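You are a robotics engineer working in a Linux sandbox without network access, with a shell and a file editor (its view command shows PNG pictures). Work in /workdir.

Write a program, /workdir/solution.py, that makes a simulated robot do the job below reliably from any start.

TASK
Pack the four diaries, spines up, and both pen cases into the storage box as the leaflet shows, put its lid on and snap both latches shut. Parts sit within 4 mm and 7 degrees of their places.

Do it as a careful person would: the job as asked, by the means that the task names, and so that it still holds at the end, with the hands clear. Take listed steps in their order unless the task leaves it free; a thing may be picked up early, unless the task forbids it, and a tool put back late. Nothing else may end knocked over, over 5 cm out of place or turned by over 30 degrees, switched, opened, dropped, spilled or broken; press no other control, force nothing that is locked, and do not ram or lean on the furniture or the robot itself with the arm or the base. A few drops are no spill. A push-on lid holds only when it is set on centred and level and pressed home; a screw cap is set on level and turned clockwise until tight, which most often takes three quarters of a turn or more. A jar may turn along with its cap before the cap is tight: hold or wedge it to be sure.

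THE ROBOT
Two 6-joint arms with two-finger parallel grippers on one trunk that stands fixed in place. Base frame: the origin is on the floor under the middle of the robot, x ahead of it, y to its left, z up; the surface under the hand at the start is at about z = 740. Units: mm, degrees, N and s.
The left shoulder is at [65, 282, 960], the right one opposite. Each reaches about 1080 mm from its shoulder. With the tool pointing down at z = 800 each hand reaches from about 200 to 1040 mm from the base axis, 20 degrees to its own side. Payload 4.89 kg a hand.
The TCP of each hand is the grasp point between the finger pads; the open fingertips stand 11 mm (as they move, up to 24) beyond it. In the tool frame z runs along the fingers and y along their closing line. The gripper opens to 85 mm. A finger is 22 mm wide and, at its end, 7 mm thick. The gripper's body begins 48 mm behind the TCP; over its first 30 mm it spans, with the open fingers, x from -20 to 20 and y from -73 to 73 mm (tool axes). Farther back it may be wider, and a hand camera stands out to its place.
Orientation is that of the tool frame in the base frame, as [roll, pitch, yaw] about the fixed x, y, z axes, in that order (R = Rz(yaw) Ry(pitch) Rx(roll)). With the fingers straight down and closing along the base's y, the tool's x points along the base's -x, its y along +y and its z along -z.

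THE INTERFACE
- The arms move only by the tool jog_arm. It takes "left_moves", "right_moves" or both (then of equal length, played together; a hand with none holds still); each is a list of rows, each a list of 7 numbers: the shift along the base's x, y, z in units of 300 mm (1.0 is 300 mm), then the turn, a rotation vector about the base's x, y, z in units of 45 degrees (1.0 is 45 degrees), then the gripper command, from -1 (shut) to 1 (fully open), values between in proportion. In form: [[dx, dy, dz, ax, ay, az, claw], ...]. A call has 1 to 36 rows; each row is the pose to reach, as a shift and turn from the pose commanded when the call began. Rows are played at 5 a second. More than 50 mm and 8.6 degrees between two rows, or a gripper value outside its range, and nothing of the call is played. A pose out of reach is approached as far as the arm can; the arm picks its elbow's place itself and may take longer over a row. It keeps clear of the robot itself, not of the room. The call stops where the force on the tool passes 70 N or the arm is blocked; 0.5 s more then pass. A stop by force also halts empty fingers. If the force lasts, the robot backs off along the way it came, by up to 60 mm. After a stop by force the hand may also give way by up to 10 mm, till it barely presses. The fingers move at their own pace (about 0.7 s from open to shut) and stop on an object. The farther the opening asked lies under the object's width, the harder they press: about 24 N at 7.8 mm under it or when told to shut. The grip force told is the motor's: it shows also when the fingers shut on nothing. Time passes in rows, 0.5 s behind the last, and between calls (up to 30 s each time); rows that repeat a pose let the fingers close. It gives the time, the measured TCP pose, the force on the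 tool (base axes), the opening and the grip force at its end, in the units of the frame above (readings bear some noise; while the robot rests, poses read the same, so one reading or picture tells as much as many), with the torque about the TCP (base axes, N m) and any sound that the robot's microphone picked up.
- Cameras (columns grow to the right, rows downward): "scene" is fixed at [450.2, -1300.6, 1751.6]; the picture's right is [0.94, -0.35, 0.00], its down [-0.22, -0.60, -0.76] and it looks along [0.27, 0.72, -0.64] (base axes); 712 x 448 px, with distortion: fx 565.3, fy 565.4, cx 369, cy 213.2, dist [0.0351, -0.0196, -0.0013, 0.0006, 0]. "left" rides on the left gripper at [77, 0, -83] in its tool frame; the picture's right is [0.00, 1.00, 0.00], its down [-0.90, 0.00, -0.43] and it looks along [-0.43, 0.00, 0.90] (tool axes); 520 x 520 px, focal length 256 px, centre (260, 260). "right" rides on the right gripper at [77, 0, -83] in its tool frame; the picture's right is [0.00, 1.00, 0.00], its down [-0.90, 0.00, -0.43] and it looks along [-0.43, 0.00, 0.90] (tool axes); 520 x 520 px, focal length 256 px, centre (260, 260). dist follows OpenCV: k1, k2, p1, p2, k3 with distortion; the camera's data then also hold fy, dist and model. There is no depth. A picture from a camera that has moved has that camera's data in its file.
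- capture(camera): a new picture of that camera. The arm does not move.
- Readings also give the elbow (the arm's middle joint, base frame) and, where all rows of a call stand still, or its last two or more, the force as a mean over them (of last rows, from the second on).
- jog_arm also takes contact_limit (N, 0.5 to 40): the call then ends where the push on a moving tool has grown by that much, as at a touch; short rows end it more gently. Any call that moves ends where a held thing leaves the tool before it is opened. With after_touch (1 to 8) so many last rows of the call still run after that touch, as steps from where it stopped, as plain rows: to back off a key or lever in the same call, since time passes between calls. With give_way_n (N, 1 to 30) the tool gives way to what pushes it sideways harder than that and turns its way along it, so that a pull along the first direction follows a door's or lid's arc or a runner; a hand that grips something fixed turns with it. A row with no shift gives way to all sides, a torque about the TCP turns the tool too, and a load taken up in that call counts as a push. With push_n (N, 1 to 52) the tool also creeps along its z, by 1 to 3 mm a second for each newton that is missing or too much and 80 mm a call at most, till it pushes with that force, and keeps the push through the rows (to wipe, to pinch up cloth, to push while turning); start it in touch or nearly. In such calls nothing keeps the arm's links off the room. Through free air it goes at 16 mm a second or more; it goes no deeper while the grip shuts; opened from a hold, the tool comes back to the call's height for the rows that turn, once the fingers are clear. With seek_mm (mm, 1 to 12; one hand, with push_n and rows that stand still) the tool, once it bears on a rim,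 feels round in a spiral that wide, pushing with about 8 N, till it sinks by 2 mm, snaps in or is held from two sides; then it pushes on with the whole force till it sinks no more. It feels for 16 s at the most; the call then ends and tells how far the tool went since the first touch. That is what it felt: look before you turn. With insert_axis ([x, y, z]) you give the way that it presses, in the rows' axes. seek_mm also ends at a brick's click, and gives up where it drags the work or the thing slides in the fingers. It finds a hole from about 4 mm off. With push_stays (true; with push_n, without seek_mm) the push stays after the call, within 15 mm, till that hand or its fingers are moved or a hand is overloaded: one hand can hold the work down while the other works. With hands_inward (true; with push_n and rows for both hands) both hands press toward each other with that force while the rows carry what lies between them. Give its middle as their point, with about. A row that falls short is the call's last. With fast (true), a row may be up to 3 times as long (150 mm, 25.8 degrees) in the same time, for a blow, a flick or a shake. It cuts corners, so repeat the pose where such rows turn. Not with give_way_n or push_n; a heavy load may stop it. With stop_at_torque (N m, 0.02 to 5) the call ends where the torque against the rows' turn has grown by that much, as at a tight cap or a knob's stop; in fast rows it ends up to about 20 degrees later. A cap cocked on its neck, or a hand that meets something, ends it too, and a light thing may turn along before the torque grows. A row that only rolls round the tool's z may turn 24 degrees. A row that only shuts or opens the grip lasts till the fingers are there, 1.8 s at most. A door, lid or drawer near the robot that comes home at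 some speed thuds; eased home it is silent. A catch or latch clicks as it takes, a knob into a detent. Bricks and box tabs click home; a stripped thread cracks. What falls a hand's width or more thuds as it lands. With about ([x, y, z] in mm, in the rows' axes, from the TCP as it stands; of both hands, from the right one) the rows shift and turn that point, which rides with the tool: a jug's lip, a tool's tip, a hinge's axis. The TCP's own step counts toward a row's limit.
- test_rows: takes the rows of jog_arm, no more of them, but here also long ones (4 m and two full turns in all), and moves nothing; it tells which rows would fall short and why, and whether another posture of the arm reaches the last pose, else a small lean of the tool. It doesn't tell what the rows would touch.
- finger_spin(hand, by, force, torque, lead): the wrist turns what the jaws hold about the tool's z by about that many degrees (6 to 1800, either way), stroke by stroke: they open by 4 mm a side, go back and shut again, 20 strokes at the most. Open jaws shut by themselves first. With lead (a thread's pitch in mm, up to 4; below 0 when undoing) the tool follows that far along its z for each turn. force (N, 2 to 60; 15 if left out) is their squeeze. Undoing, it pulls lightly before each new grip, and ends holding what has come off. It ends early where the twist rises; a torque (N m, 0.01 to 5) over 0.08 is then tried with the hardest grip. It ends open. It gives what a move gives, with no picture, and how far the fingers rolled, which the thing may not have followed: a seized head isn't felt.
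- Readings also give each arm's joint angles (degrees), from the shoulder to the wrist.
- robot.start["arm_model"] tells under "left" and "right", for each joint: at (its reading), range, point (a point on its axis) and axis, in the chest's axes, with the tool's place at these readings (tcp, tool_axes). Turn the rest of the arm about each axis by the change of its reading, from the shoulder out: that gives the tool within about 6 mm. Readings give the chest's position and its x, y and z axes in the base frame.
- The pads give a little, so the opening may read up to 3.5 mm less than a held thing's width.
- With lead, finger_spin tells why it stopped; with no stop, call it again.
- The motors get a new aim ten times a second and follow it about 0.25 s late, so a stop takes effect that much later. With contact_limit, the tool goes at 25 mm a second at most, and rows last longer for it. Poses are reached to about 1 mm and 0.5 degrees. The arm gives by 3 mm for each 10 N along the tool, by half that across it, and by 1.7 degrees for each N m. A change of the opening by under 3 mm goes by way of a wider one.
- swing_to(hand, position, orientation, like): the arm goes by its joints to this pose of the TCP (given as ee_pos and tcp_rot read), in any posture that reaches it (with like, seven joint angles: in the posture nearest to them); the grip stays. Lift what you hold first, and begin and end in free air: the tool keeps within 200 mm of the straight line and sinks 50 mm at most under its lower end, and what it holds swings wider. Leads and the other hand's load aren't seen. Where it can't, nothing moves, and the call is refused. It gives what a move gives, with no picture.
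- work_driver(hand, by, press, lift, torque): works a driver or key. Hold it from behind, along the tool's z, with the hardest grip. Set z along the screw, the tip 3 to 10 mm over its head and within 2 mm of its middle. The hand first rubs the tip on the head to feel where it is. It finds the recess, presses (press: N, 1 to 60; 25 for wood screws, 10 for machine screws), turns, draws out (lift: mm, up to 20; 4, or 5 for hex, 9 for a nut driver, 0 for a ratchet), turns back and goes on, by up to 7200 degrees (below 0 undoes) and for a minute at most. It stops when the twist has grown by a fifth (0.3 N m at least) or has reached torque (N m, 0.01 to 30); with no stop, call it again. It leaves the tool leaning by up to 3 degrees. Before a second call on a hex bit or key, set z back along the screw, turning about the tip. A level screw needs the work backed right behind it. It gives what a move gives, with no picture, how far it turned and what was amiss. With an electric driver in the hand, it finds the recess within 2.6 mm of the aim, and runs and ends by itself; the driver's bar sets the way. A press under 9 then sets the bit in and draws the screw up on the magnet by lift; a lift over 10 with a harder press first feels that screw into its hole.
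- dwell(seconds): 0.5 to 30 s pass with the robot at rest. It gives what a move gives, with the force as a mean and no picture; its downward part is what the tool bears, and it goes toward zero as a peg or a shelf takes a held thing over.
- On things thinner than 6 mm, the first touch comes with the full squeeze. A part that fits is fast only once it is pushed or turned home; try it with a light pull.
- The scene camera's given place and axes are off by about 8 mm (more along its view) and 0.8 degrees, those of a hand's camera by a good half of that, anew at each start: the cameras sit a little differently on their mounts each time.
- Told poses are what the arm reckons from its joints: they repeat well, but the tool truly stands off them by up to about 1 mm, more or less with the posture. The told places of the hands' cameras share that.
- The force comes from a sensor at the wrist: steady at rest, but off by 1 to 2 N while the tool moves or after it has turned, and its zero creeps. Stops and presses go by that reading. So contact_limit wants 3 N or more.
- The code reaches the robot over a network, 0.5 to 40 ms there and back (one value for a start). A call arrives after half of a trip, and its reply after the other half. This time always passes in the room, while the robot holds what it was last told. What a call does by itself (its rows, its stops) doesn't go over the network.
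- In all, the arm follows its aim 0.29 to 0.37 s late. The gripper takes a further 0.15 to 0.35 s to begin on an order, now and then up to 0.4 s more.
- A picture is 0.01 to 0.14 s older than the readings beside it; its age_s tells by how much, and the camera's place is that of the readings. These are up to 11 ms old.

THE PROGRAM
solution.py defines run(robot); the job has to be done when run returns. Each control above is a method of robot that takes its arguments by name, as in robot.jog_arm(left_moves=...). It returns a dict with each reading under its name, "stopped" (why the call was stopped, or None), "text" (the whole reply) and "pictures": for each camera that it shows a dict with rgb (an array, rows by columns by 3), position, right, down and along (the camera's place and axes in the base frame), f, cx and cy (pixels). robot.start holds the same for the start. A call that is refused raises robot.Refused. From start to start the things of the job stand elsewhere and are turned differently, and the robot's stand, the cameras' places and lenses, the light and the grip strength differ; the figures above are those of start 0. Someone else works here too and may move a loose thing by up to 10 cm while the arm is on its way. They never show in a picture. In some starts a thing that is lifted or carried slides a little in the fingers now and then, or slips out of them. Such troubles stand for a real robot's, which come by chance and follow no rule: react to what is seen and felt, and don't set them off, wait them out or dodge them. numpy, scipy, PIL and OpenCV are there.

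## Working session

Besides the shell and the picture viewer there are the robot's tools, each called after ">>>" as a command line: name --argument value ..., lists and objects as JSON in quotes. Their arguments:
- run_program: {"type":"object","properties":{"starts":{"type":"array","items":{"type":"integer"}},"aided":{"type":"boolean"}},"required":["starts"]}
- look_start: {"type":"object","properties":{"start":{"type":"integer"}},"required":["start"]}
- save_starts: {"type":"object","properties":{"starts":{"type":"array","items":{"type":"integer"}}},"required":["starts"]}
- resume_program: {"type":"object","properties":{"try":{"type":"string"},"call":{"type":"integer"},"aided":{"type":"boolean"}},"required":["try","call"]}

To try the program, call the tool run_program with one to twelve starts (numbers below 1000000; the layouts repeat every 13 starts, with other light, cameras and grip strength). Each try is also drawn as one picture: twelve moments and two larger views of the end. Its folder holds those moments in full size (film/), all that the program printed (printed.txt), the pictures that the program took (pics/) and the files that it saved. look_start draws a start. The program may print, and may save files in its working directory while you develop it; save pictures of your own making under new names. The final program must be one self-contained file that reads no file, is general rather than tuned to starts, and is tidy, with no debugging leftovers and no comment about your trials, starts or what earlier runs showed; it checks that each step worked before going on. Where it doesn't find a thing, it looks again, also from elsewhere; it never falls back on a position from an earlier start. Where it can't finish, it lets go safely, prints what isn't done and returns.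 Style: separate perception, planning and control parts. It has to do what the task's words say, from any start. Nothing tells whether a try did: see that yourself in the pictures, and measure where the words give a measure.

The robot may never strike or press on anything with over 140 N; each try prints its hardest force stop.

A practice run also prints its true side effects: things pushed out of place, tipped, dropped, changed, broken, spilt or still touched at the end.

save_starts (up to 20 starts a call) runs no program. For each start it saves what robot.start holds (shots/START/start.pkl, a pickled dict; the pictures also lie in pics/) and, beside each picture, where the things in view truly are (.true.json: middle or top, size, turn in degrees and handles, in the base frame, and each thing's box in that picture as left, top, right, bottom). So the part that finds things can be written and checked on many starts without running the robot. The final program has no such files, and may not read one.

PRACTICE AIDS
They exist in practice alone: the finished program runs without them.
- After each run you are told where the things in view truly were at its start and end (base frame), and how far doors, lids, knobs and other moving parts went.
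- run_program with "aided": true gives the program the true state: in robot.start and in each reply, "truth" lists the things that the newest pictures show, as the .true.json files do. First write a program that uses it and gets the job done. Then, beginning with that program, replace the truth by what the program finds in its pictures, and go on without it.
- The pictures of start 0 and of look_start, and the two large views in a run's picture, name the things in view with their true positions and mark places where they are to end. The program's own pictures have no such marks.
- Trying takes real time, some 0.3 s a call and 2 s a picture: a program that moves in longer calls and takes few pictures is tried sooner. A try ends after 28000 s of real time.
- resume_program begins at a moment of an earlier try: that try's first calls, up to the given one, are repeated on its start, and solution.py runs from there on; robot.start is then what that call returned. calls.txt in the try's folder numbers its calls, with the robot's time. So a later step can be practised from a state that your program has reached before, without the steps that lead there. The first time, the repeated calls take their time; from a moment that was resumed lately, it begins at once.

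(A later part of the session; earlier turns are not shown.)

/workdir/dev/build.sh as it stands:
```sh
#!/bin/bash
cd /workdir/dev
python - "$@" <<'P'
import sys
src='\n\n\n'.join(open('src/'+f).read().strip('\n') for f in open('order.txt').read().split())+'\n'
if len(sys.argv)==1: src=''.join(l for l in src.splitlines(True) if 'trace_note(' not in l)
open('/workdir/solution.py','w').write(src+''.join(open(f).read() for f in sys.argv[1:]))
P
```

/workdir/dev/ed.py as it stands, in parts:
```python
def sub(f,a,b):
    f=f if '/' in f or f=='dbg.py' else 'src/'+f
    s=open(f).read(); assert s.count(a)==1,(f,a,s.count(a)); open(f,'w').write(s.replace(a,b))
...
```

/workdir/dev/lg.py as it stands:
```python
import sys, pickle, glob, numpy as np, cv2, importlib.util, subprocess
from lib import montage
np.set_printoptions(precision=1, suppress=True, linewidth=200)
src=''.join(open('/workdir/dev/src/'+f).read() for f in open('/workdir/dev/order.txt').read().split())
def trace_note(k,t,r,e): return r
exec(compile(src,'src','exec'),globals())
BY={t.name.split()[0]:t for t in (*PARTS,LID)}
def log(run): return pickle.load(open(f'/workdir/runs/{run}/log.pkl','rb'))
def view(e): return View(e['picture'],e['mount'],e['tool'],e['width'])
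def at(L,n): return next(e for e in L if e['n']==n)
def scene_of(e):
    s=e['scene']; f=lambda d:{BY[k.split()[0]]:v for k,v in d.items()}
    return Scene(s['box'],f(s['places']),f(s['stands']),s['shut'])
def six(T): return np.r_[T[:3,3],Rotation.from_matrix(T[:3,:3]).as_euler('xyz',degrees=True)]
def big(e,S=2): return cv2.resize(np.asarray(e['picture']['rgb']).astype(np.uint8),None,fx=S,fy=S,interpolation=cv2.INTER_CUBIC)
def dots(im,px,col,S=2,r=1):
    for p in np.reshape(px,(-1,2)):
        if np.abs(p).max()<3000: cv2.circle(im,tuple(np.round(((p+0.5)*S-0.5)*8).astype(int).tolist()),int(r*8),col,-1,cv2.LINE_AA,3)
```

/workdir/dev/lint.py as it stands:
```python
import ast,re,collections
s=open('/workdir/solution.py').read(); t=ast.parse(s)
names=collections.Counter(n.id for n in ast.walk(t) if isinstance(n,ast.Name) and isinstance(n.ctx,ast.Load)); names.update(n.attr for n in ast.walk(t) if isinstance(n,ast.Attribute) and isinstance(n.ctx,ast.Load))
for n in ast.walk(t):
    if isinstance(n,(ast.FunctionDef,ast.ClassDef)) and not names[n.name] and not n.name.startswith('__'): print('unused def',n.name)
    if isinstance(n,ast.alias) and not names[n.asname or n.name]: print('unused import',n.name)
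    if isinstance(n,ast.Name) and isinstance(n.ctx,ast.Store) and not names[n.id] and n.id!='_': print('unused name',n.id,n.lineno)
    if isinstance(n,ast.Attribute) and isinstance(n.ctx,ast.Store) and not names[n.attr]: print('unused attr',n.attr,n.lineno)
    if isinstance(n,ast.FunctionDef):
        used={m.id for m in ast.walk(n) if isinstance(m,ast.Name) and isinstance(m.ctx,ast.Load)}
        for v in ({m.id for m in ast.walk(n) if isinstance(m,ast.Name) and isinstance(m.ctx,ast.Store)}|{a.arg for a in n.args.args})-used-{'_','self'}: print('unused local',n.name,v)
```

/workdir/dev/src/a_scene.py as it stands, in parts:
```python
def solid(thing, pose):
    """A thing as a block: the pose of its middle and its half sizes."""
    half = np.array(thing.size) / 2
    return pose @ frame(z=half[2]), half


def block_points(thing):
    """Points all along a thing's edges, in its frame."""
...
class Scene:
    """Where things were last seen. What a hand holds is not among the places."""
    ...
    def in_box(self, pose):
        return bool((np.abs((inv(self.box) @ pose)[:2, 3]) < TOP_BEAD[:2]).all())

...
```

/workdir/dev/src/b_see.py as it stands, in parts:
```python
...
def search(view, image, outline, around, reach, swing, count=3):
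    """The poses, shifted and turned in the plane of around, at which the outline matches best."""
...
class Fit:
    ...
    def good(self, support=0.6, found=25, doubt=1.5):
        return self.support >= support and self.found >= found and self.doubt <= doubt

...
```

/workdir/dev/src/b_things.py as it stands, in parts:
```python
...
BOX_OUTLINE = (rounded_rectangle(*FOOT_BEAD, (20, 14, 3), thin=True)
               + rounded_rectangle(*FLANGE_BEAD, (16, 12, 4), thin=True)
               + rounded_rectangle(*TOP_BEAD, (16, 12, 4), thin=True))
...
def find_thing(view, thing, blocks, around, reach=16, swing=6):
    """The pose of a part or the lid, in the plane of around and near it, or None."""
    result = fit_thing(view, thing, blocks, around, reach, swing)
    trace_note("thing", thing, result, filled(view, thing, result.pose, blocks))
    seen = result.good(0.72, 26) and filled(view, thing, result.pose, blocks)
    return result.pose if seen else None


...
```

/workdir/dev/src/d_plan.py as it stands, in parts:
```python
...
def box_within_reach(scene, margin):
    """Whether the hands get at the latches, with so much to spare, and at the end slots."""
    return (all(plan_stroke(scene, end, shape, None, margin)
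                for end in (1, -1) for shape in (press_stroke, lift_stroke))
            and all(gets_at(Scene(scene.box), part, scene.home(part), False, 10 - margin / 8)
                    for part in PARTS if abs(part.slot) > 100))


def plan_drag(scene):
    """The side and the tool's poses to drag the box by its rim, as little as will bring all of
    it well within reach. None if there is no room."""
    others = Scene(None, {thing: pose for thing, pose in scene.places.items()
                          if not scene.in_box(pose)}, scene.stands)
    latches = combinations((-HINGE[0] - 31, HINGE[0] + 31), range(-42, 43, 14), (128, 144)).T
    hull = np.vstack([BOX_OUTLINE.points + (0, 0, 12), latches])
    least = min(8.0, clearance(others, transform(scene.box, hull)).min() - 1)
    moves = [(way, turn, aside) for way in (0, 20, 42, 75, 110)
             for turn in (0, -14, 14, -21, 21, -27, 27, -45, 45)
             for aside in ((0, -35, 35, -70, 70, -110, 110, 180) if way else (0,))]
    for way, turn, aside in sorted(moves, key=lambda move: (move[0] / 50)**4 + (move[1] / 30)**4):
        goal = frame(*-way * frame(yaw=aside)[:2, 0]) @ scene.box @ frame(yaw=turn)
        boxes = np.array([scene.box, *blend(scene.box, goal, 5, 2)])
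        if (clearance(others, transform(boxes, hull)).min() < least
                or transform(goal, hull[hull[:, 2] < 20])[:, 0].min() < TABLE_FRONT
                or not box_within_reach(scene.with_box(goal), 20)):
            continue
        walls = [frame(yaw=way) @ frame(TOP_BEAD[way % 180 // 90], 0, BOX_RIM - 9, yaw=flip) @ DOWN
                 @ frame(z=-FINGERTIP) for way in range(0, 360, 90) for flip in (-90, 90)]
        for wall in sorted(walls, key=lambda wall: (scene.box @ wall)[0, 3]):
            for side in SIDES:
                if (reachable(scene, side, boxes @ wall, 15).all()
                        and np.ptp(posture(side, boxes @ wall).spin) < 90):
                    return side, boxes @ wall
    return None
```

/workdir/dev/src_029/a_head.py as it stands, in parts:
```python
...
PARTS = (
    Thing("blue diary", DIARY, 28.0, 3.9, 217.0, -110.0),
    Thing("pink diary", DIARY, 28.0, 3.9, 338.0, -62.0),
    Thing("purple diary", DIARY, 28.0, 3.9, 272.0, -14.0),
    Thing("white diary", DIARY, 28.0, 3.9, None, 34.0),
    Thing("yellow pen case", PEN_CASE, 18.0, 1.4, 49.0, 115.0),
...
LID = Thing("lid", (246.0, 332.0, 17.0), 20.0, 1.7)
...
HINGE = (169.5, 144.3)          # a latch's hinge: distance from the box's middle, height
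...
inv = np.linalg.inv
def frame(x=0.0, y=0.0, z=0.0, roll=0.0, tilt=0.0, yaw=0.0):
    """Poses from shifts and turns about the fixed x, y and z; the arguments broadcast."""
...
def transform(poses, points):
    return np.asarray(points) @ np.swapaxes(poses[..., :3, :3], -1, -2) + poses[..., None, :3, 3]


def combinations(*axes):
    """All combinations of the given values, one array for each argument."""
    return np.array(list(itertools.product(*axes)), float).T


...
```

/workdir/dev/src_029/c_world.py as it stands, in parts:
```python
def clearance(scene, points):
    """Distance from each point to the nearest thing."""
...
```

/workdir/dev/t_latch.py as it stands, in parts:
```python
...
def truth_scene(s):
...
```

```bash
cd /workdir; sed -n 336,348p runs/032_start532/calls.txt | cut -c1-260; cd dev; cat > /tmp/q.py <<'E'
from lg import *
L=log('032_start532')
e=at(L,336); sc=scene_of(e)
print('box',six(sc.box),'lid',six(sc.places[LID]))
pts=block_points(LID)
for z in (0,40,80,120,140,150,160,180):
    P=transform(frame(z=z+3)@sc.places[LID],pts)
    print(z,clearance(Scene(sc.box),P+(0,0,0)).min().round(1) if z else '')
e0=[x for x in L if x['scene']['box'] is not None and x['scene']['places']][0]; print(e0['n'],six(e0['scene']['box']))
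im=big(e); cv2.imwrite('/tmp/a.png',im[...,::-1])
E
PYTHONPATH=. python /tmp/q.py; grep -n -B8 -A8 'NOT\|not where' ../runs/032_start520/dbg.txt | cut -c1-200 | head -0; awk -F'[][ ]' '$2>=195 && $2<=225' ../runs/032_start520/dbg.txt | cut -c1-200
```

```text
336 803.2 s capture
337 804.8 s jog_arm
338 809.4 s jog_arm
339 814.1 s jog_arm
340 816.2 s jog_arm
341 819.2 s jog_arm
342 822.5 s jog_arm
343 827.4 s jog_arm
344 832.2 s jog_arm
345 833.7 s jog_arm
346 833.7 s capture
347 837.6 s jog_arm
348 839.0 s jog_arm
[200 480s]     hand blue d sup 1.00 n 47 d 2.0 [-0.5 -0.6 -0.5 -0.3  0.   0.1] true-est [0.9 1.  0.4] yaw 0.2 tilt 8/8.1
[200 480s]     box  sup 0.92 n 127 d 0.2  true-est [ 0.5  0.8 -0.5] yaw 0.5 tilt 0/0.0
[202 487s]     hand blue d sup 1.00 n 47 d 2.0 [-0.4 -0.6 -0.  -0.3  0.   0.1] true-est [1.2 0.8 0.4] yaw 0.7 tilt 4/4.8
[202 487s]     box  sup 0.96 n 82 d 0.2  true-est [ 0.8  0.9 -0.5] yaw 0.5 tilt 0/0.0
[205 495s]   seat blue d [ 0.1  0.3  0.2 -0.1 -0.   0.2] (5, 5)
[208 500s]     box  sup 0.91 n 103 d 0.2  true-est [ 1.5  0.4 -0.5] yaw 0.3 tilt 0/0.0
[208 500s]     thing blue d sup 1.00 n 80 d 0.1 1.00 true-est [0.9 1.  0. ] yaw 0.3 tilt 0/0.0
[208 500s]   home blue d [-0.4  1.   0. ]
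[208 500s] PLAN pink diary left cost 0.5 lean -7 tip [ 0.  0. 98.] cam [ -0.   89.5 194.8] -3,11 -> pink diary True 0 (0.4s)
[211 506s]     thing pink d sup 0.49 n 39 d 10.0 0.00 true-est [ 0.5 60.   0. ] yaw 0.4 tilt 0/0.0
[212 507s]   TROUBLE  the pink diary is not where it was seen before None
[217 519s]     box  sup 0.99 n 214 d 0.2  true-est [ 0.6 -0.  -0.5] yaw 0.1 tilt 0/0.0
[223 531s]     thing purple sup 1.00 n 80 d 0.3 1.00 true-est [0.5 0.8 0. ] yaw 0.4 tilt 0/0.0
[223 531s]     thing white  sup 1.00 n 80 d 0.4 1.00 true-est [0.5 0.5 0. ] yaw 0.3 tilt 0/0.0
[223 531s]     thing yellow sup 1.00 n 80 d 0.6 1.00 true-est [0.6 1.4 0. ] yaw 0.4 tilt 0/0.0
[223 531s]     thing green  sup 1.00 n 80 d 0.5 1.00 true-est [0.2 0.9 0. ] yaw 0.4 tilt 0/0.0
[223 531s]     thing lid sup 0.00 n 0 d 10.0 0.00 true-est [0.2 0.2 0.3] yaw -0.5 tilt 0/0.0
[223 531s]     thing lid sup 0.56 n 35 d 1.2 1.00 true-est [ 278.2 -343.2    0.3] yaw -76.8 tilt 0/0.0
[223 531s]     thing lid sup 0.23 n 29 d 1.2 1.00 true-est [-283.2 -752.  -151.7] yaw 30.9 tilt 0/0.0
[223 531s]     thing blue d sup 0.93 n 74 d 0.5 1.00 true-est [0.5 1.1 0. ] yaw 0.1 tilt 0/0.0Traceback (most recent call last):
  File "/tmp/q.py", line 1, in <module>
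    from lg import *
  File "/workdir/dev/lg.py", line 1, in <module>
    import sys, pickle, glob, numpy as np, cv2, importlib.util, subprocess
ModuleNotFoundError: No module named 'cv2'
```

```bash
cd /workdir/dev; echo $PYTHONPATH; cp /tmp/q.py q1.py; python q1.py; grep -n 'pink\|!!' ../runs/032_start520/dbg.txt | cut -c1-190 | head -50; cat x8.py
```

```text
box [ 833.7 -265.9  740.     0.     0.   144.8] lid [ 799.5 -594.3  740.     0.     0.     7.2]
0 
40 -1.5
80 -1.3
120 -1.2
140 0.7
150 -0.5
160 2.6
180 18.1
163 [ 849.9 -264.1  740.     0.     0.  -170.4]
5:[36 81s]     thing pink d sup 0.63 n 45 d 1.4 1.00 true-est [ 0.1 36.9  0. ] yaw 0.7 tilt 0/0.0
6:[36 81s]     thing pink d sup 0.64 n 43 d 1.4 1.00 true-est [-4.7 38.1  6. ] yaw 0.7 tilt 0/0.0
17:[41 94s]     thing pink d sup 1.00 n 80 d 0.3 1.00 true-est [-0.5  1.2  0. ] yaw 0.5 tilt 0/0.0
28:[71 174s]     thing pink d sup 1.00 n 80 d 0.4 1.00 true-est [-0.5  1.2  0. ] yaw 0.5 tilt 0/0.0
42:[88 216s] !!MOVED pink diary [927.0, 245.0, 812.0] -168.0 -> [935.0, 279.0, 812.0] -162.0 tilt 0 since 87
43:[88 216s] !!MOVED purple diary [729.0, 205.0, 812.0] -168.0 -> [742.0, 218.0, 812.0] -162.0 tilt 0 since 87
44:[88 216s] !!MOVED white diary [875.0, 235.0, 812.0] -168.0 -> [884.0, 263.0, 812.0] -162.0 tilt 0 since 87
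45:[88 216s] !!MOVED green pen case [828.0, 225.0, 810.0] -168.0 -> [838.0, 249.0, 810.0] -162.0 tilt 0 since 87
46:[88 216s] !!MOVED yellow pen case [682.0, 195.0, 810.0] -168.0 -> [696.0, 204.0, 810.0] -162.0 tilt 0 since 87
47:[88 216s] !!MOVED book rack [807.0, 221.0, 762.0] 12.0 -> [818.0, 242.0, 762.0] 18.0 tilt 0 since 87
50:[102 245s]     thing pink d sup 0.65 n 52 d 10.0 1.00 true-est [-0.9 17.1  0. ] yaw 0.6 tilt 0/0.0
51:[102 245s]     thing pink d sup 1.00 n 80 d 0.3 1.00 true-est [-0.9  0.8  0. ] yaw 0.6 tilt 0/0.0
66:[121 294s] !!MOVED ribbed storage box [860.0, -68.0, 822.0] -8.0 -> [851.0, -92.0, 823.0] 6.0 tilt 0 since 120
67:[122 299s] !!MOVED ribbed storage box [851.0, -92.0, 823.0] 6.0 -> [837.0, -120.0, 823.0] 23.0 tilt 0 since 121
73:[164 389s]     thing pink d sup 0.76 n 29 d 1.4 1.00 true-est [ 1.4 76.   0. ] yaw 0.3 tilt 0/0.0
104:[208 500s] PLAN pink diary left cost 0.5 lean -7 tip [ 0.  0. 98.] cam [ -0.   89.5 194.8] -3,11 -> pink diary True 0 (0.4s)
105:[211 506s]     thing pink d sup 0.49 n 39 d 10.0 0.00 true-est [ 0.5 60.   0. ] yaw 0.4 tilt 0/0.0
106:[212 507s]   TROUBLE  the pink diary is not where it was seen before None
120:[236 559s]     thing pink d sup 1.00 n 80 d 0.2 1.00 true-est [-0.1  0.7  0. ] yaw 0.4 tilt 0/0.0
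121:[236 559s] PLAN pink diary left cost 0.1 lean -7 tip [ 0.  0. 98.] cam [ -0.   89.5 194.8] 0,11 -> pink diary True 0 (0.3s)
122:[239 564s]     thing pink d sup 1.00 n 80 d 0.2 1.00 true-est [0.5 0.9 0. ] yaw 0.3 tilt 0/0.0
123:[247 586s]     hand pink d sup 1.00 n 46 d 1.8 [-0.1  1.1 -1.6  0.1  0.  -0. ] true-est [1.  0.8 1.4] yaw 0.2 tilt 7/6.9
125:[249 593s]     hand pink d sup 1.00 n 46 d 1.7 [-0.2  1.6 -0.8  0.4  0.  -0. ] true-est [ 0.5 -0.   0.9] yaw -0.0 tilt 1/0.5
128:[252 600s]   seat pink d [-0.1  0.3  0.1 -0.  -0.1 -0. ] (0, 0)
130:[255 605s]     thing pink d sup 1.00 n 80 d 0.2 1.00 true-est [0.6 0.6 0. ] yaw 0.4 tilt 0/0.0
131:[255 605s]   home pink d [-0.6  0.9 -0.1]
134:[267 640s] !!SLID purple diary [-9.1 -0.5 59.5] -> [-10.9  -0.5  63.7] tilt 8 0 since 266
157:[307 745s] !!SLID yellow pen case [ 7.7 -0.1 71.2] -> [ 3.  -0.5 76.9] tilt 0 8 since 306
186:[351 845s]     thing pink d sup 1.00 n 80 d 0.3 1.00 true-est [-0.3  0.6  0. ] yaw 0.3 tilt 0/0.0
192:[351 845s]   home pink d [-0.4  1.1 -0. ]
199:[361 876s] !!SLID handled box lid [-0.4  0.5 21.5] -> [-0.2  0.2 28.5] tilt 0 0 since 360
def EXPERIMENT(robot):
    """scramble the layout with the robot, then run the job afresh"""
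    rng=np.random.default_rng(int(np.asarray(robot.start['pictures']['left']['rgb']).sum()))
    job=Job(robot); w=job.work; w.calibrate_cameras(); w.seek((*PARTS,LID)); sc=w.scene
    latches = combinations((-HINGE[0] - 31, HINGE[0] + 31), range(-42, 43, 14), (128, 144)).T
    hull = np.vstack([BOX_OUTLINE.points + (0, 0, 12), latches])
    # lid
    for _ in range(200):
        goal=frame(rng.uniform(790,960),rng.uniform(-720,-560),TABLE,yaw=rng.uniform(0,360))
        s2=replace(sc.without(LID),stands={**sc.stands,LID:goal})
        if clearance(sc.without(LID),transform(goal,block_points(LID))+(0,0,40)).min()<35: continue
        c=next(best_carries(s2,LID,sc.places[LID],[Spot(LID,False)]),None)
        if c: break
    m=Mover(w,LID); m.hand,m.grip=w.alone(c.side),c.grip; m.hand.travel(sc,m.over(c.dock.meeting(sc.places[LID],c.grip))); m.take(c); w.scene.stands[LID]=goal
    try: m.carry(c.goal)
    except Trouble: m.let_go()
    w.survey()
    # rack
    m=Mover(w,PARTS[0]); m.take(m.approach()); p=m.pose; p=frame(*p[:3,3],yaw=heading(p)); sc=w.scene
    for _ in range(500):
        g=frame(rng.uniform(770,845),p[1,3]+rng.uniform(-30,60),p[2,3],yaw=rng.uniform(-25,25)); way=blend(p,g,5,2)@inv(p)
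        if not reachable(sc,m.hand.side,way@m.hand.pose,5).all(): continue
        if all(clearance(Scene(None,{t:d@q for t,q in sc.stands.items() if t is not LID},{}),transform(sc.box,hull)).min()>5 for d in way[2:]):
            m.hand.follow(way@m.hand.pose,3,1,contact_limit=25); break
    m.let_go(); w.survey(); sc=w.scene
    # box
    others=Scene(None,sc.places,{t:q for t,q in sc.places.items()})
    walls = [frame(yaw=way) @ frame(TOP_BEAD[way % 180 // 90], 0, BOX_RIM - 9, yaw=flip) @ DOWN @ frame(z=-FINGERTIP) for way in range(0, 360, 90) for flip in (-90, 90)]
    for k in range(3000):
        goal=frame(rng.uniform(775,890),sc.box[1,3]+rng.uniform(-70,70),TABLE,yaw=rng.choice([0,180] if k<2000 else [90,270])+rng.uniform(-25,25))
        if apart(goal,sc.box)[1]>125: continue
        boxes=np.array([sc.box,*blend(sc.box,goal,5,2)])
        if clearance(others,transform(boxes[1:],hull)).min()<4: continue
        o=[(s,boxes@wl) for wl in walls for s in SIDES if reachable(sc,s,boxes@wl,15).all() and np.ptp(posture(s,boxes@wl).spin)<150]
        if o:
            side,tools=o[0]; hand=w.alone(side); hand.travel(sc,hovering(side,tools[0],120)); hand.grip(22); hand.follow([hovering(side, tools[0], 30), tools[0]], 5, 2, contact_limit=6)
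            hand.grip(0); hand.follow(tools[1:],4,2,contact_limit=25); hand.grip(22); hand.withdraw(); break
    for s in SIDES: w.park(s)
    robot.start=dict(robot.dwell(seconds=0.5),pictures={k:robot.capture(camera=k)['pictures'][k] for k in (*SIDES,'scene')})
    dprint('SCRAMBLED',[(t['centre'][:2],t['yaw']) for t in (tru(None),tru(PARTS[1]),tru(LID))]); DBG['log'].clear()
    _run(robot)
```

```bash
cd /workdir/dev; sed -n 68,84p ../runs/032_start520/dbg.txt | cut -c1-150; cat > q2.py <<'E'
import re,glob,numpy as np
rows=[]
for f in sorted(glob.glob('/workdir/runs/0[23]*/dbg.txt')):
    for l in open(f):
        m=re.search(r'\[(\d+) .*thing (\w+).* sup ([\d.]+) n (\d+) d ([\d.]+) ([\d.]+) true-est \[(.*?)\]',l)
        if m:
            s,n,d,fl=float(m[3]),int(m[4]),float(m[5]),float(m[6]); e=np.array(m[7].split(),float)
            if s>=.72 and n>=26 and d<=1.5 and fl>0.1: rows.append((f[14:26],int(m[1]),m[2],s,n,d,np.hypot(*e[:2]).round(1)))
print(len(rows))
for r in rows:
    if r[6]>3 or r[4]<45: print(r)
E
python q2.py | head -70; cat t_latch.py | head -30
```

```text
[130 311s] SCRAMBLED [([838.0, -120.0], 23.0), ([935.0, 279.0], -162.0), ([795.0, -593.0], 140.0)]
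[142 334s]   calibration  [0.14, 0.15, 0.13, 0.17] 0.42198900174242204
[159 375s]   calibration  [0.23, 0.19, 0.29, 0.14] 0.49116078916439576
[164 389s]     thing blue d sup 0.41 n 22 d 10.0 0.00 true-est [ 0.6 55.6  0. ] yaw 1.2 tilt 0/0.0
[164 389s]     thing blue d sup 0.37 n 22 d 10.0 0.00 true-est [-3.  64.6  6. ] yaw 1.4 tilt 0/0.0
[164 389s]     thing pink d sup 0.76 n 29 d 1.4 1.00 true-est [ 1.4 76.   0. ] yaw 0.3 tilt 0/0.0
[164 389s]     thing purple sup 0.44 n 20 d 10.0 1.00 true-est [-0.4 31.8  0. ] yaw 1.4 tilt 0/0.0
[164 389s]     thing purple sup 0.40 n 19 d 10.0 0.00 true-est [-2.8 35.7  6. ] yaw 1.4 tilt 0/0.0
[164 389s]     thing white  sup 0.70 n 56 d 1.1 0.00 true-est [341.7 362.1  -0. ] yaw -5.1 tilt 0/0.0
[164 389s]     thing white  sup 0.74 n 59 d 0.6 0.00 true-est [342.1 366.    6. ] yaw -5.2 tilt 0/0.0
[164 389s]     thing yellow sup 0.35 n 25 d 10.0 1.00 true-est [-21.9 104.1   0. ] yaw 17.0 tilt 0/0.0
[164 389s]     thing yellow sup 0.38 n 25 d 10.0 1.00 true-est [-21.7  79.5   6. ] yaw 16.8 tilt 0/0.0
[164 389s]     thing green  sup 0.44 n 32 d 10.0 0.00 true-est [ 0.6 55.   0. ] yaw 0.9 tilt 0/0.0
[164 389s]     thing green  sup 0.43 n 32 d 10.0 0.00 true-est [-3.4 56.3  6. ] yaw 0.9 tilt 0/0.0
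[164 389s]     thing lid sup 0.48 n 61 d 0.6 1.00 true-est [-177.9 -440.1    0.3] yaw 27.0 tilt 0/0.0
[164 389s]     thing lid sup 0.33 n 40 d 0.4 1.00 true-est [ 436.9 -188.8 -151.7] yaw -60.5 tilt 0/0.0
[169 403s]     thing blue d sup 1.00 n 80 d 0.3 1.00 true-est [0.4 0.8 0. ] yaw 0.3 tilt 0/0.0
2441
('020_start12/', 36, 'blue', 1.0, 63, 0.4, np.float64(6.6))
('020_start2/d', 35, 'blue', 0.91, 70, 0.5, np.float64(6.5))
('020_start2/d', 35, 'white', 0.86, 69, 0.8, np.float64(3.6))
('020_start6/d', 36, 'white', 0.8, 64, 1.1, np.float64(6.2))
('020_start6/d', 202, 'green', 0.92, 47, 1.0, np.float64(3.1))
('020_start7/d', 36, 'white', 0.84, 64, 0.8, np.float64(4.0))
('021_start1/d', 35, 'purple', 0.84, 49, 0.7, np.float64(13.4))
('021_start10/', 36, 'pink', 1.0, 42, 0.9, np.float64(2.0))
('021_start10/', 36, 'white', 0.85, 68, 0.6, np.float64(5.4))
('021_start4/d', 211, 'white', 0.85, 68, 0.3, np.float64(3.2))
('021_start9/d', 36, 'blue', 0.93, 74, 0.4, np.float64(3.2))
('021_start9/d', 36, 'pink', 1.0, 66, 0.6, np.float64(4.4))
('021_start9/d', 36, 'purple', 1.0, 64, 0.4, np.float64(8.7))
('021_start9/d', 36, 'white', 0.84, 67, 0.5, np.float64(3.6))
('021_start9/d', 36, 'yellow', 1.0, 68, 0.6, np.float64(3.1))
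('021_start9/d', 36, 'green', 0.85, 68, 0.6, np.float64(4.0))
('022_start268', 235, 'white', 0.84, 67, 0.4, np.float64(3.2))
('022_start269', 36, 'purple', 1.0, 67, 0.5, np.float64(12.5))
('022_start269', 63, 'lid', 0.95, 41, 1.3, np.float64(16.8))
('022_start269', 122, 'pink', 0.96, 77, 0.5, np.float64(21.1))
('022_start269', 134, 'green', 0.96, 77, 0.6, np.float64(5.5))
('022_start269', 217, 'pink', 0.95, 76, 0.5, np.float64(21.0))
('022_start269', 228, 'green', 1.0, 79, 0.3, np.float64(4.7))
('022_start269', 228, 'green', 0.99, 79, 0.3, np.float64(4.7))
('022_start269', 228, 'green', 0.9, 72, 0.4, np.float64(5.6))
('022_start269', 277, 'green', 0.8, 39, 0.8, np.float64(5.4))
('022_start269', 311, 'pink', 0.95, 76, 0.5, np.float64(20.9))
('022_start269', 322, 'green', 1.0, 79, 0.3, np.float64(4.7))
('022_start269', 322, 'green', 0.99, 79, 0.3, np.float64(4.7))
('022_start269', 322, 'green', 0.93, 74, 0.7, np.float64(5.4))
('022_start269', 371, 'green', 0.84, 42, 0.8, np.float64(5.2))
('022_start270', 35, 'white', 0.85, 68, 0.6, np.float64(4.8))
('022_start271', 36, 'green', 0.91, 73, 0.9, np.float64(3.1))
('022_start272', 162, 'white', 0.86, 69, 0.8, np.float64(3.7))
('022_start272', 162, 'yellow', 1.0, 38, 1.0, np.float64(1.3))
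('023_start275', 35, 'blue', 0.82, 66, 0.5, np.float64(6.3))
('023_start275', 35, 'purple', 1.0, 57, 0.4, np.float64(4.6))
('023_start275', 35, 'white', 1.0, 80, 0.7, np.float64(5.1))
('023_start275', 35, 'yellow', 1.0, 51, 0.6, np.float64(5.1))
('023_start275', 35, 'lid', 1.0, 78, 0.4, np.float64(3.4))
('023_start282', 36, 'pink', 1.0, 80, 0.4, np.float64(3.3))
('023_start282', 36, 'purple', 1.0, 66, 0.5, np.float64(7.7))
('023_start282', 36, 'yellow', 0.96, 67, 0.9, np.float64(3.2))
('023_start282', 65, 'yellow', 1.0, 37, 0.5, np.float64(0.1))
('023_start282', 107, 'yellow', 1.0, 38, 0.5, np.float64(0.6))
('023_start282', 342, 'white', 0.9, 72, 0.2, np.float64(3.1))
('023_start284', 36, 'blue', 1.0, 43, 0.7, np.float64(0.1))
('023_start284', 36, 'white', 0.82, 66, 0.6, np.float64(9.3))
('023_start284', 284, 'white', 0.96, 77, 0.1, np.float64(3.3))
('023_start284', 287, 'white', 1.0, 80, 0.1, np.float64(3.5))
('023_start284', 447, 'yellow', 1.0, 44, 0.5, np.float64(1.6))
('023_start284', 462, 'green', 0.9, 54, 0.4, np.float64(23.0))
('023_start284', 489, 'green', 0.85, 50, 0.6, np.float64(36.0))
('023_start284', 516, 'green', 0.86, 51, 0.5, np.float64(39.8))
('023_start284', 529, 'yellow', 1.0, 42, 0.5, np.float64(1.7))
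('023_start284', 543, 'green', 0.88, 52, 0.5, np.float64(39.8))
('024_start275', 35, 'blue', 0.89, 71, 0.6, np.float64(6.4))
('024_start275', 35, 'purple', 1.0, 57, 0.4, np.float64(4.3))
('024_start275', 35, 'white', 1.0, 80, 0.7, np.float64(5.0))
('024_start275', 35, 'yellow', 1.0, 52, 0.6, np.float64(5.2))
('024_start280', 36, 'yellow', 1.0, 56, 0.7, np.float64(3.7))
('024_start280', 250, 'blue', 1.0, 55, 1.0, np.float64(3.9))
('025_start280', 36, 'purple', 1.0, 53, 0.5, np.float64(4.2))
('026_start269', 35, 'pink', 0.82, 66, 0.5, np.float64(20.0))
('028_start281', 36, 'white', 0.97, 78, 0.6, np.float64(3.3))
('028_start281', 36, 'green', 1.0, 71, 0.8, np.float64(4.4))
('028_start281', 36, 'lid', 1.0, 63, 0.5, np.float64(3.3))
('029_start390', 35, 'purple', 1.0, 40, 1.0, np.float64(2.7))
('029_start391', 35, 'blue', 1.0, 80, 0.4, np.float64(3.7))
from lg import *
from lib import truth
import time
def truth_scene(s):
    th=truth(s)
    for alt in (13,19,25,32,45,103):
        if alt%13==s: th={**truth(alt),**th}
    b=th['ribbed storage box']; sc=Scene(frame(*b['centre'][:2],TABLE,yaw=b['yaw']))
    for p in PARTS:
        t=th[p.name]; sc.places[p]=frame(*t['centre'][:2],750,yaw=t['yaw']+180)
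    t=th['handled box lid']; sc.places[LID]=frame(*t['centre'][:2],740,yaw=t['yaw']+90)
    sc.stands=dict(sc.places)
    return sc,th
def packed(scene): return replace(scene, places={thing: scene.home(thing) for thing in (*PARTS, LID)})
def why(scene,end,shape):
    hinge, rest = scene.hinge(end), replace(scene, shut=scene.shut | {end})
    strokes, costs = strokes_of(shape)
    out=[]
    for side in SIDES:
        slack = posture(side, hinge @ strokes).slack
        for k in np.argsort(-slack.min(1))[:6]:
            tools=hinge@strokes[k]; z=strokes[k][0,:3,2]
            out.append((slack[k].min(),side,round(math.degrees(math.atan2(-z[1],-z[0]))),round(math.degrees(math.acos(-z[2]))),round(costs[k],1),slack[k].round(),round(gripper_room(rest,tools,0).min(),1),round(float(gripper_room(scene,tools[0],0)),1),reachable(scene,side,tools,-100).all()))
    for o in sorted(out,key=lambda o:-o[0])[:6]: print('    ',*o[1:])
if __name__=='__main__':
  for s in range(13):
    sc,th=truth_scene(s); p=packed(sc)
    print(s,six(sc.box)[[0,1,5]],[(None if (st:=plan_stroke(p,e,sh)) is None else (st.side[0],round(float(st.cost),1))) for e in (1,-1) for sh in (lift_stroke,press_stroke)], [ (k[:10],v['centre'],v.get('size'),v['yaw']) for k,v in th.items() if 'leaflet' in k])
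  L=log('020_start0'); sc=scene_of(L[-1]); print(six(sc.box))
  for sh in (lift_stroke,press_stroke): print(sh.__name__); why(sc,1,sh)
```

```bash
cd /workdir/dev; sed -i 's/if r\[6\]>3 or r\[4\]<45/if r[4]<38/' q2.py; python q2.py; cat > q3.py <<'E'
from t_latch import *
for s in range(13):
    sc,_=truth_scene(s)
    latches = combinations((-HINGE[0] - 31, HINGE[0] + 31), range(-42, 43, 14), (128, 144)).T
    hull = np.vstack([BOX_OUTLINE.points + (0, 0, 12), latches])
    sh=hull*(1,1,0)+(0,0,12)
    f=lambda b:[min(np.min([(np.linalg.norm(np.maximum(e,0),axis=-1)+np.minimum(e.max(-1),0)).min() for e in [np.abs(transform(inv(p),transform(b,sh)))-h]]) for p,h in [solid(t,sc.places[t]) for t in ts]).round() for ts in (PARTS,[LID])]
    d=None if box_within_reach(sc,8) else plan_drag(sc)
    print(s,f(sc.box),'' if not d else (f(g:=d[1][-1]@inv(d[1][0])@sc.box),six(g)[[0,1,5]]-six(sc.box)[[0,1,5]]))
E
python q3.py
```

```text
2441
('023_start282', 65, 'yellow', 1.0, 37, 0.5, np.float64(0.1))
('029_start391', 35, 'pink', 1.0, 35, 1.3, np.float64(4.0))
('032_start520', 164, 'pink', 0.76, 29, 1.4, np.float64(76.0))
('032_start526', 106, 'purple', 1.0, 36, 0.4, np.float64(0.6))
('032_start532', 74, 'lid', 1.0, 32, 1.4, np.float64(1.8))
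('032_start532', 95, 'yellow', 1.0, 31, 0.5, np.float64(0.8))
0 [np.float64(54.0), np.float64(184.0)] ([np.float64(30.0), np.float64(153.0)], array([ -0.,   0., -21.]))
1 [np.float64(37.0), np.float64(34.0)] 
2 [np.float64(1.0), np.float64(85.0)] 
3 [np.float64(44.0), np.float64(-4.0)] 
4 [np.float64(32.0), np.float64(55.0)] 
5 [np.float64(52.0), np.float64(80.0)] 
6 [np.float64(53.0), np.float64(98.0)] 
7 [np.float64(60.0), np.float64(74.0)] 
8 [np.float64(183.0), np.float64(109.0)] ([np.float64(171.0), np.float64(86.0)], array([  0.,   0., -14.]))
9 [np.float64(-2.0), np.float64(52.0)] 
10 [np.float64(32.0), np.float64(59.0)] 
11 [np.float64(45.0), np.float64(102.0)] 
12 [np.float64(145.0), np.float64(96.0)] ([np.float64(100.0), np.float64(62.0)], array([-42.,  -0.,  27.]))
```

```bash
cd /workdir/dev; cp -r src src_032; cat > e33.py <<'E'
from ed import *
sub('d_plan.py','''    it well within reach. None if there is no room."""
    others = Scene(None, {thing: pose for thing, pose in scene.places.items()
                          if not scene.in_box(pose)}, scene.stands)
    latches = combinations((-HINGE[0] - 31, HINGE[0] + 31), range(-42, 43, 14), (128, 144)).T
    hull = np.vstack([BOX_OUTLINE.points + (0, 0, 12), latches])
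    least = min(8.0, clearance(others, transform(scene.box, hull)).min() - 1)
''','''    it well within reach, and not over anything still to be lifted. None if there is no room."""
    def room(boxes):
        return np.array([clearance(others, transform(boxes, hull)).min(),
                         clearance(replace(others, stands={}), transform(boxes[-1], shadow)).min()])

    others = Scene(None, {thing: pose for thing, pose in scene.places.items()
                          if not scene.in_box(pose)}, scene.stands)
    latches = combinations((-HINGE[0] - 31, HINGE[0] + 31), range(-42, 43, 14), (128, 144)).T
    hull = np.vstack([BOX_OUTLINE.points + (0, 0, 12), latches])
    shadow = hull * (1, 1, 0) + (0, 0, 12)
    least = np.minimum(8.0, room(scene.box[None]) - 1)
''')
sub('d_plan.py','''        if (clearance(others, transform(boxes, hull)).min() < least
''','''        if ((room(boxes) < least).any()
''')
sub('b_things.py','result.good(0.72, 26)','result.good(0.72, 30)')
E
cat ed.py; python e33.py; python q3.py | grep '(\['; python mc.py 0 24 2>&1 | paste - - - 2>/dev/null | head -0; python mc.py 0 30 2>&1 | cut -c1-110
```

```text
def sub(f,a,b):
    f=f if '/' in f or f=='dbg.py' else 'src/'+f
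    s=open(f).read(); assert s.count(a)==1,(f,a,s.count(a)); open(f,'w').write(s.replace(a,b))
def swap(f,start,end,new):
    f='src/'+f; s=open(f).read(); assert s.count(start)==1,(f,start,s.count(start)); i=s.index(start); j=s.index(end,i+1) if end else len(s)
    open(f,'w').write(s[:i]+new+s[j:])
0 [np.float64(54.0), np.float64(184.0)] ([np.float64(30.0), np.float64(153.0)], array([ -0.,   0., -21.]))
8 [np.float64(183.0), np.float64(109.0)] ([np.float64(171.0), np.float64(86.0)], array([  0.,   0., -14.]))
12 [np.float64(145.0), np.float64(96.0)] ([np.float64(100.0), np.float64(62.0)], array([-42.,  -0.,  27.]))
== 0 [ 851. -147.   84.] [784. 248.   1.] [ 836. -570.  160.]
    True 5
== 1 [ 893. -300.  112.] [801.  48.  16.] [ 854. -732.    5.]
    True 6
== 2 [ 808. -197.   20.] [848. 134.  21.] [ 865. -651.   19.]
   drag right [0. 0.] 14 0.5 s
    True 5
== 3 [ 793. -116.  -86.] [779. 234.  -1.] [ 809. -576.   20.]
    True 4
== 4 [ 886. -206.  -93.] [849. 231.  -7.] [ 954. -696.   32.]
    True 26
== 5 [ 873. -196.  169.] [775. 146.  -5.] [ 788. -553.  180.]
   drag right [ 0. -0.] -21 1.3 s
    True 8
== 6 [ 808. -237.   84.] [869. 145.   9.] [ 839. -689.   22.]
    True 16
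== 7 [ 802. -262.  168.] [815.  99.   3.] [ 959. -731.  112.]
   drag left [0. 0.] -14 1.1 s
    True 8
== 8 [ 898. -251. -166.] [857.  92.  -3.] [ 847. -617.   86.]
   drag right [0. 0.] 45 4.1 s
    True 13
== 9 [ 800. -171.  104.] [842. 255.  18.] [ 945. -525.   79.]
    True 16
== 10 [ 789. -108. -108.] [821. 194.   9.] [ 932. -522.  172.]
    True 5
== 11 [ 830. -172.  -24.] [785. 257. -21.] [ 803. -664.  112.]
    True 11
== 12 [ 760. -188.   70.] [796. 158.  -2.] [ 864. -678.   47.]
    True 5
== 13 [ 776. -278.   93.] [842.  91.   2.] [ 789. -738.   58.]
    True 7
== 14 [ 811. -143.   18.] [834. 225.  13.] [ 909. -563.  103.]
   drag right [0. 0.] 14 0.4 s
    True 3
== 15 [ 874. -244. -113.] [827.  60.  11.] [ 842. -662.  176.]
    True 11
== 16 [ 820. -314.  172.] [832. -30.  19.] [ 934. -670.  144.]
   drag right [-16.4 -11.5] -14 0.9 s
    True 6
== 17 [ 783. -184.  173.] [791. 158.  -4.] [ 890. -644.    3.]
   drag left [-0.  0.] -14 0.7 s
    True 10
== 18 [ 860. -261. -111.] [867. 109.   7.] [ 884. -683.   22.]
    True 18
== 19 [ 890. -263.  158.] [801. 132.  14.] [ 877. -660.  165.]
   drag right [-20.   0.] -14 0.9 s
    True 11
== 20 [ 826. -167. -177.] [783. 225.   6.] [ 864. -562.  165.]
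   drag left [-20.  -0.] -21 1.6 s
    True 11
== 21 [ 788. -152.  -65.] [791. 265.  10.] [ 820. -530.  172.]
    True 12
== 22 [ 788. -315.  -82.] [816. 123.  18.] [ 931. -673.  100.]
    True 9
== 23 [ 818. -242.  158.] [815.  86.  -6.] [ 877. -695.  112.]
    True 6
== 24 [ 817. -179.   90.] [826. 192.  19.] [ 796. -640.  148.]
    True 7
== 25 [ 760. -279.  173.] [770.  32.  25.] [ 922. -648.   41.]
   drag left [42. -0.] -14 1.2 s
    True 13
== 26 [ 831. -244.  113.] [822.  68. -12.] [ 879. -721.   61.]
    True 12
== 27 [ 804. -306.   -9.] [863. 100. -24.] [ 816. -700.  170.]
   drag right [0. 0.] -14 0.7 s
    True 7
== 28 [ 884. -126.  157.] [775. 207.  19.] [ 951. -555.  141.]
   drag left [0. 0.] -14 0.8 s
    True 16
== 29 [ 870. -167.   24.] [856. 214. -16.] [ 932. -580.    5.]
   drag right [-20.   0.] 14 0.5 s
    True 12
```

```bash
cd /workdir/dev; ./build.sh; python lint.py; grep -c '.\{101,\}' ../solution.py; grep -n 'trace_note\|truth\|open(\|pickle\|EXPERIMENT' ../solution.py; cd ..; python -c "import solution; print('ok')"; md5sum solution.py
```

```text
0
ok
dde72894c41841adc378125b825440cd  solution.py
```

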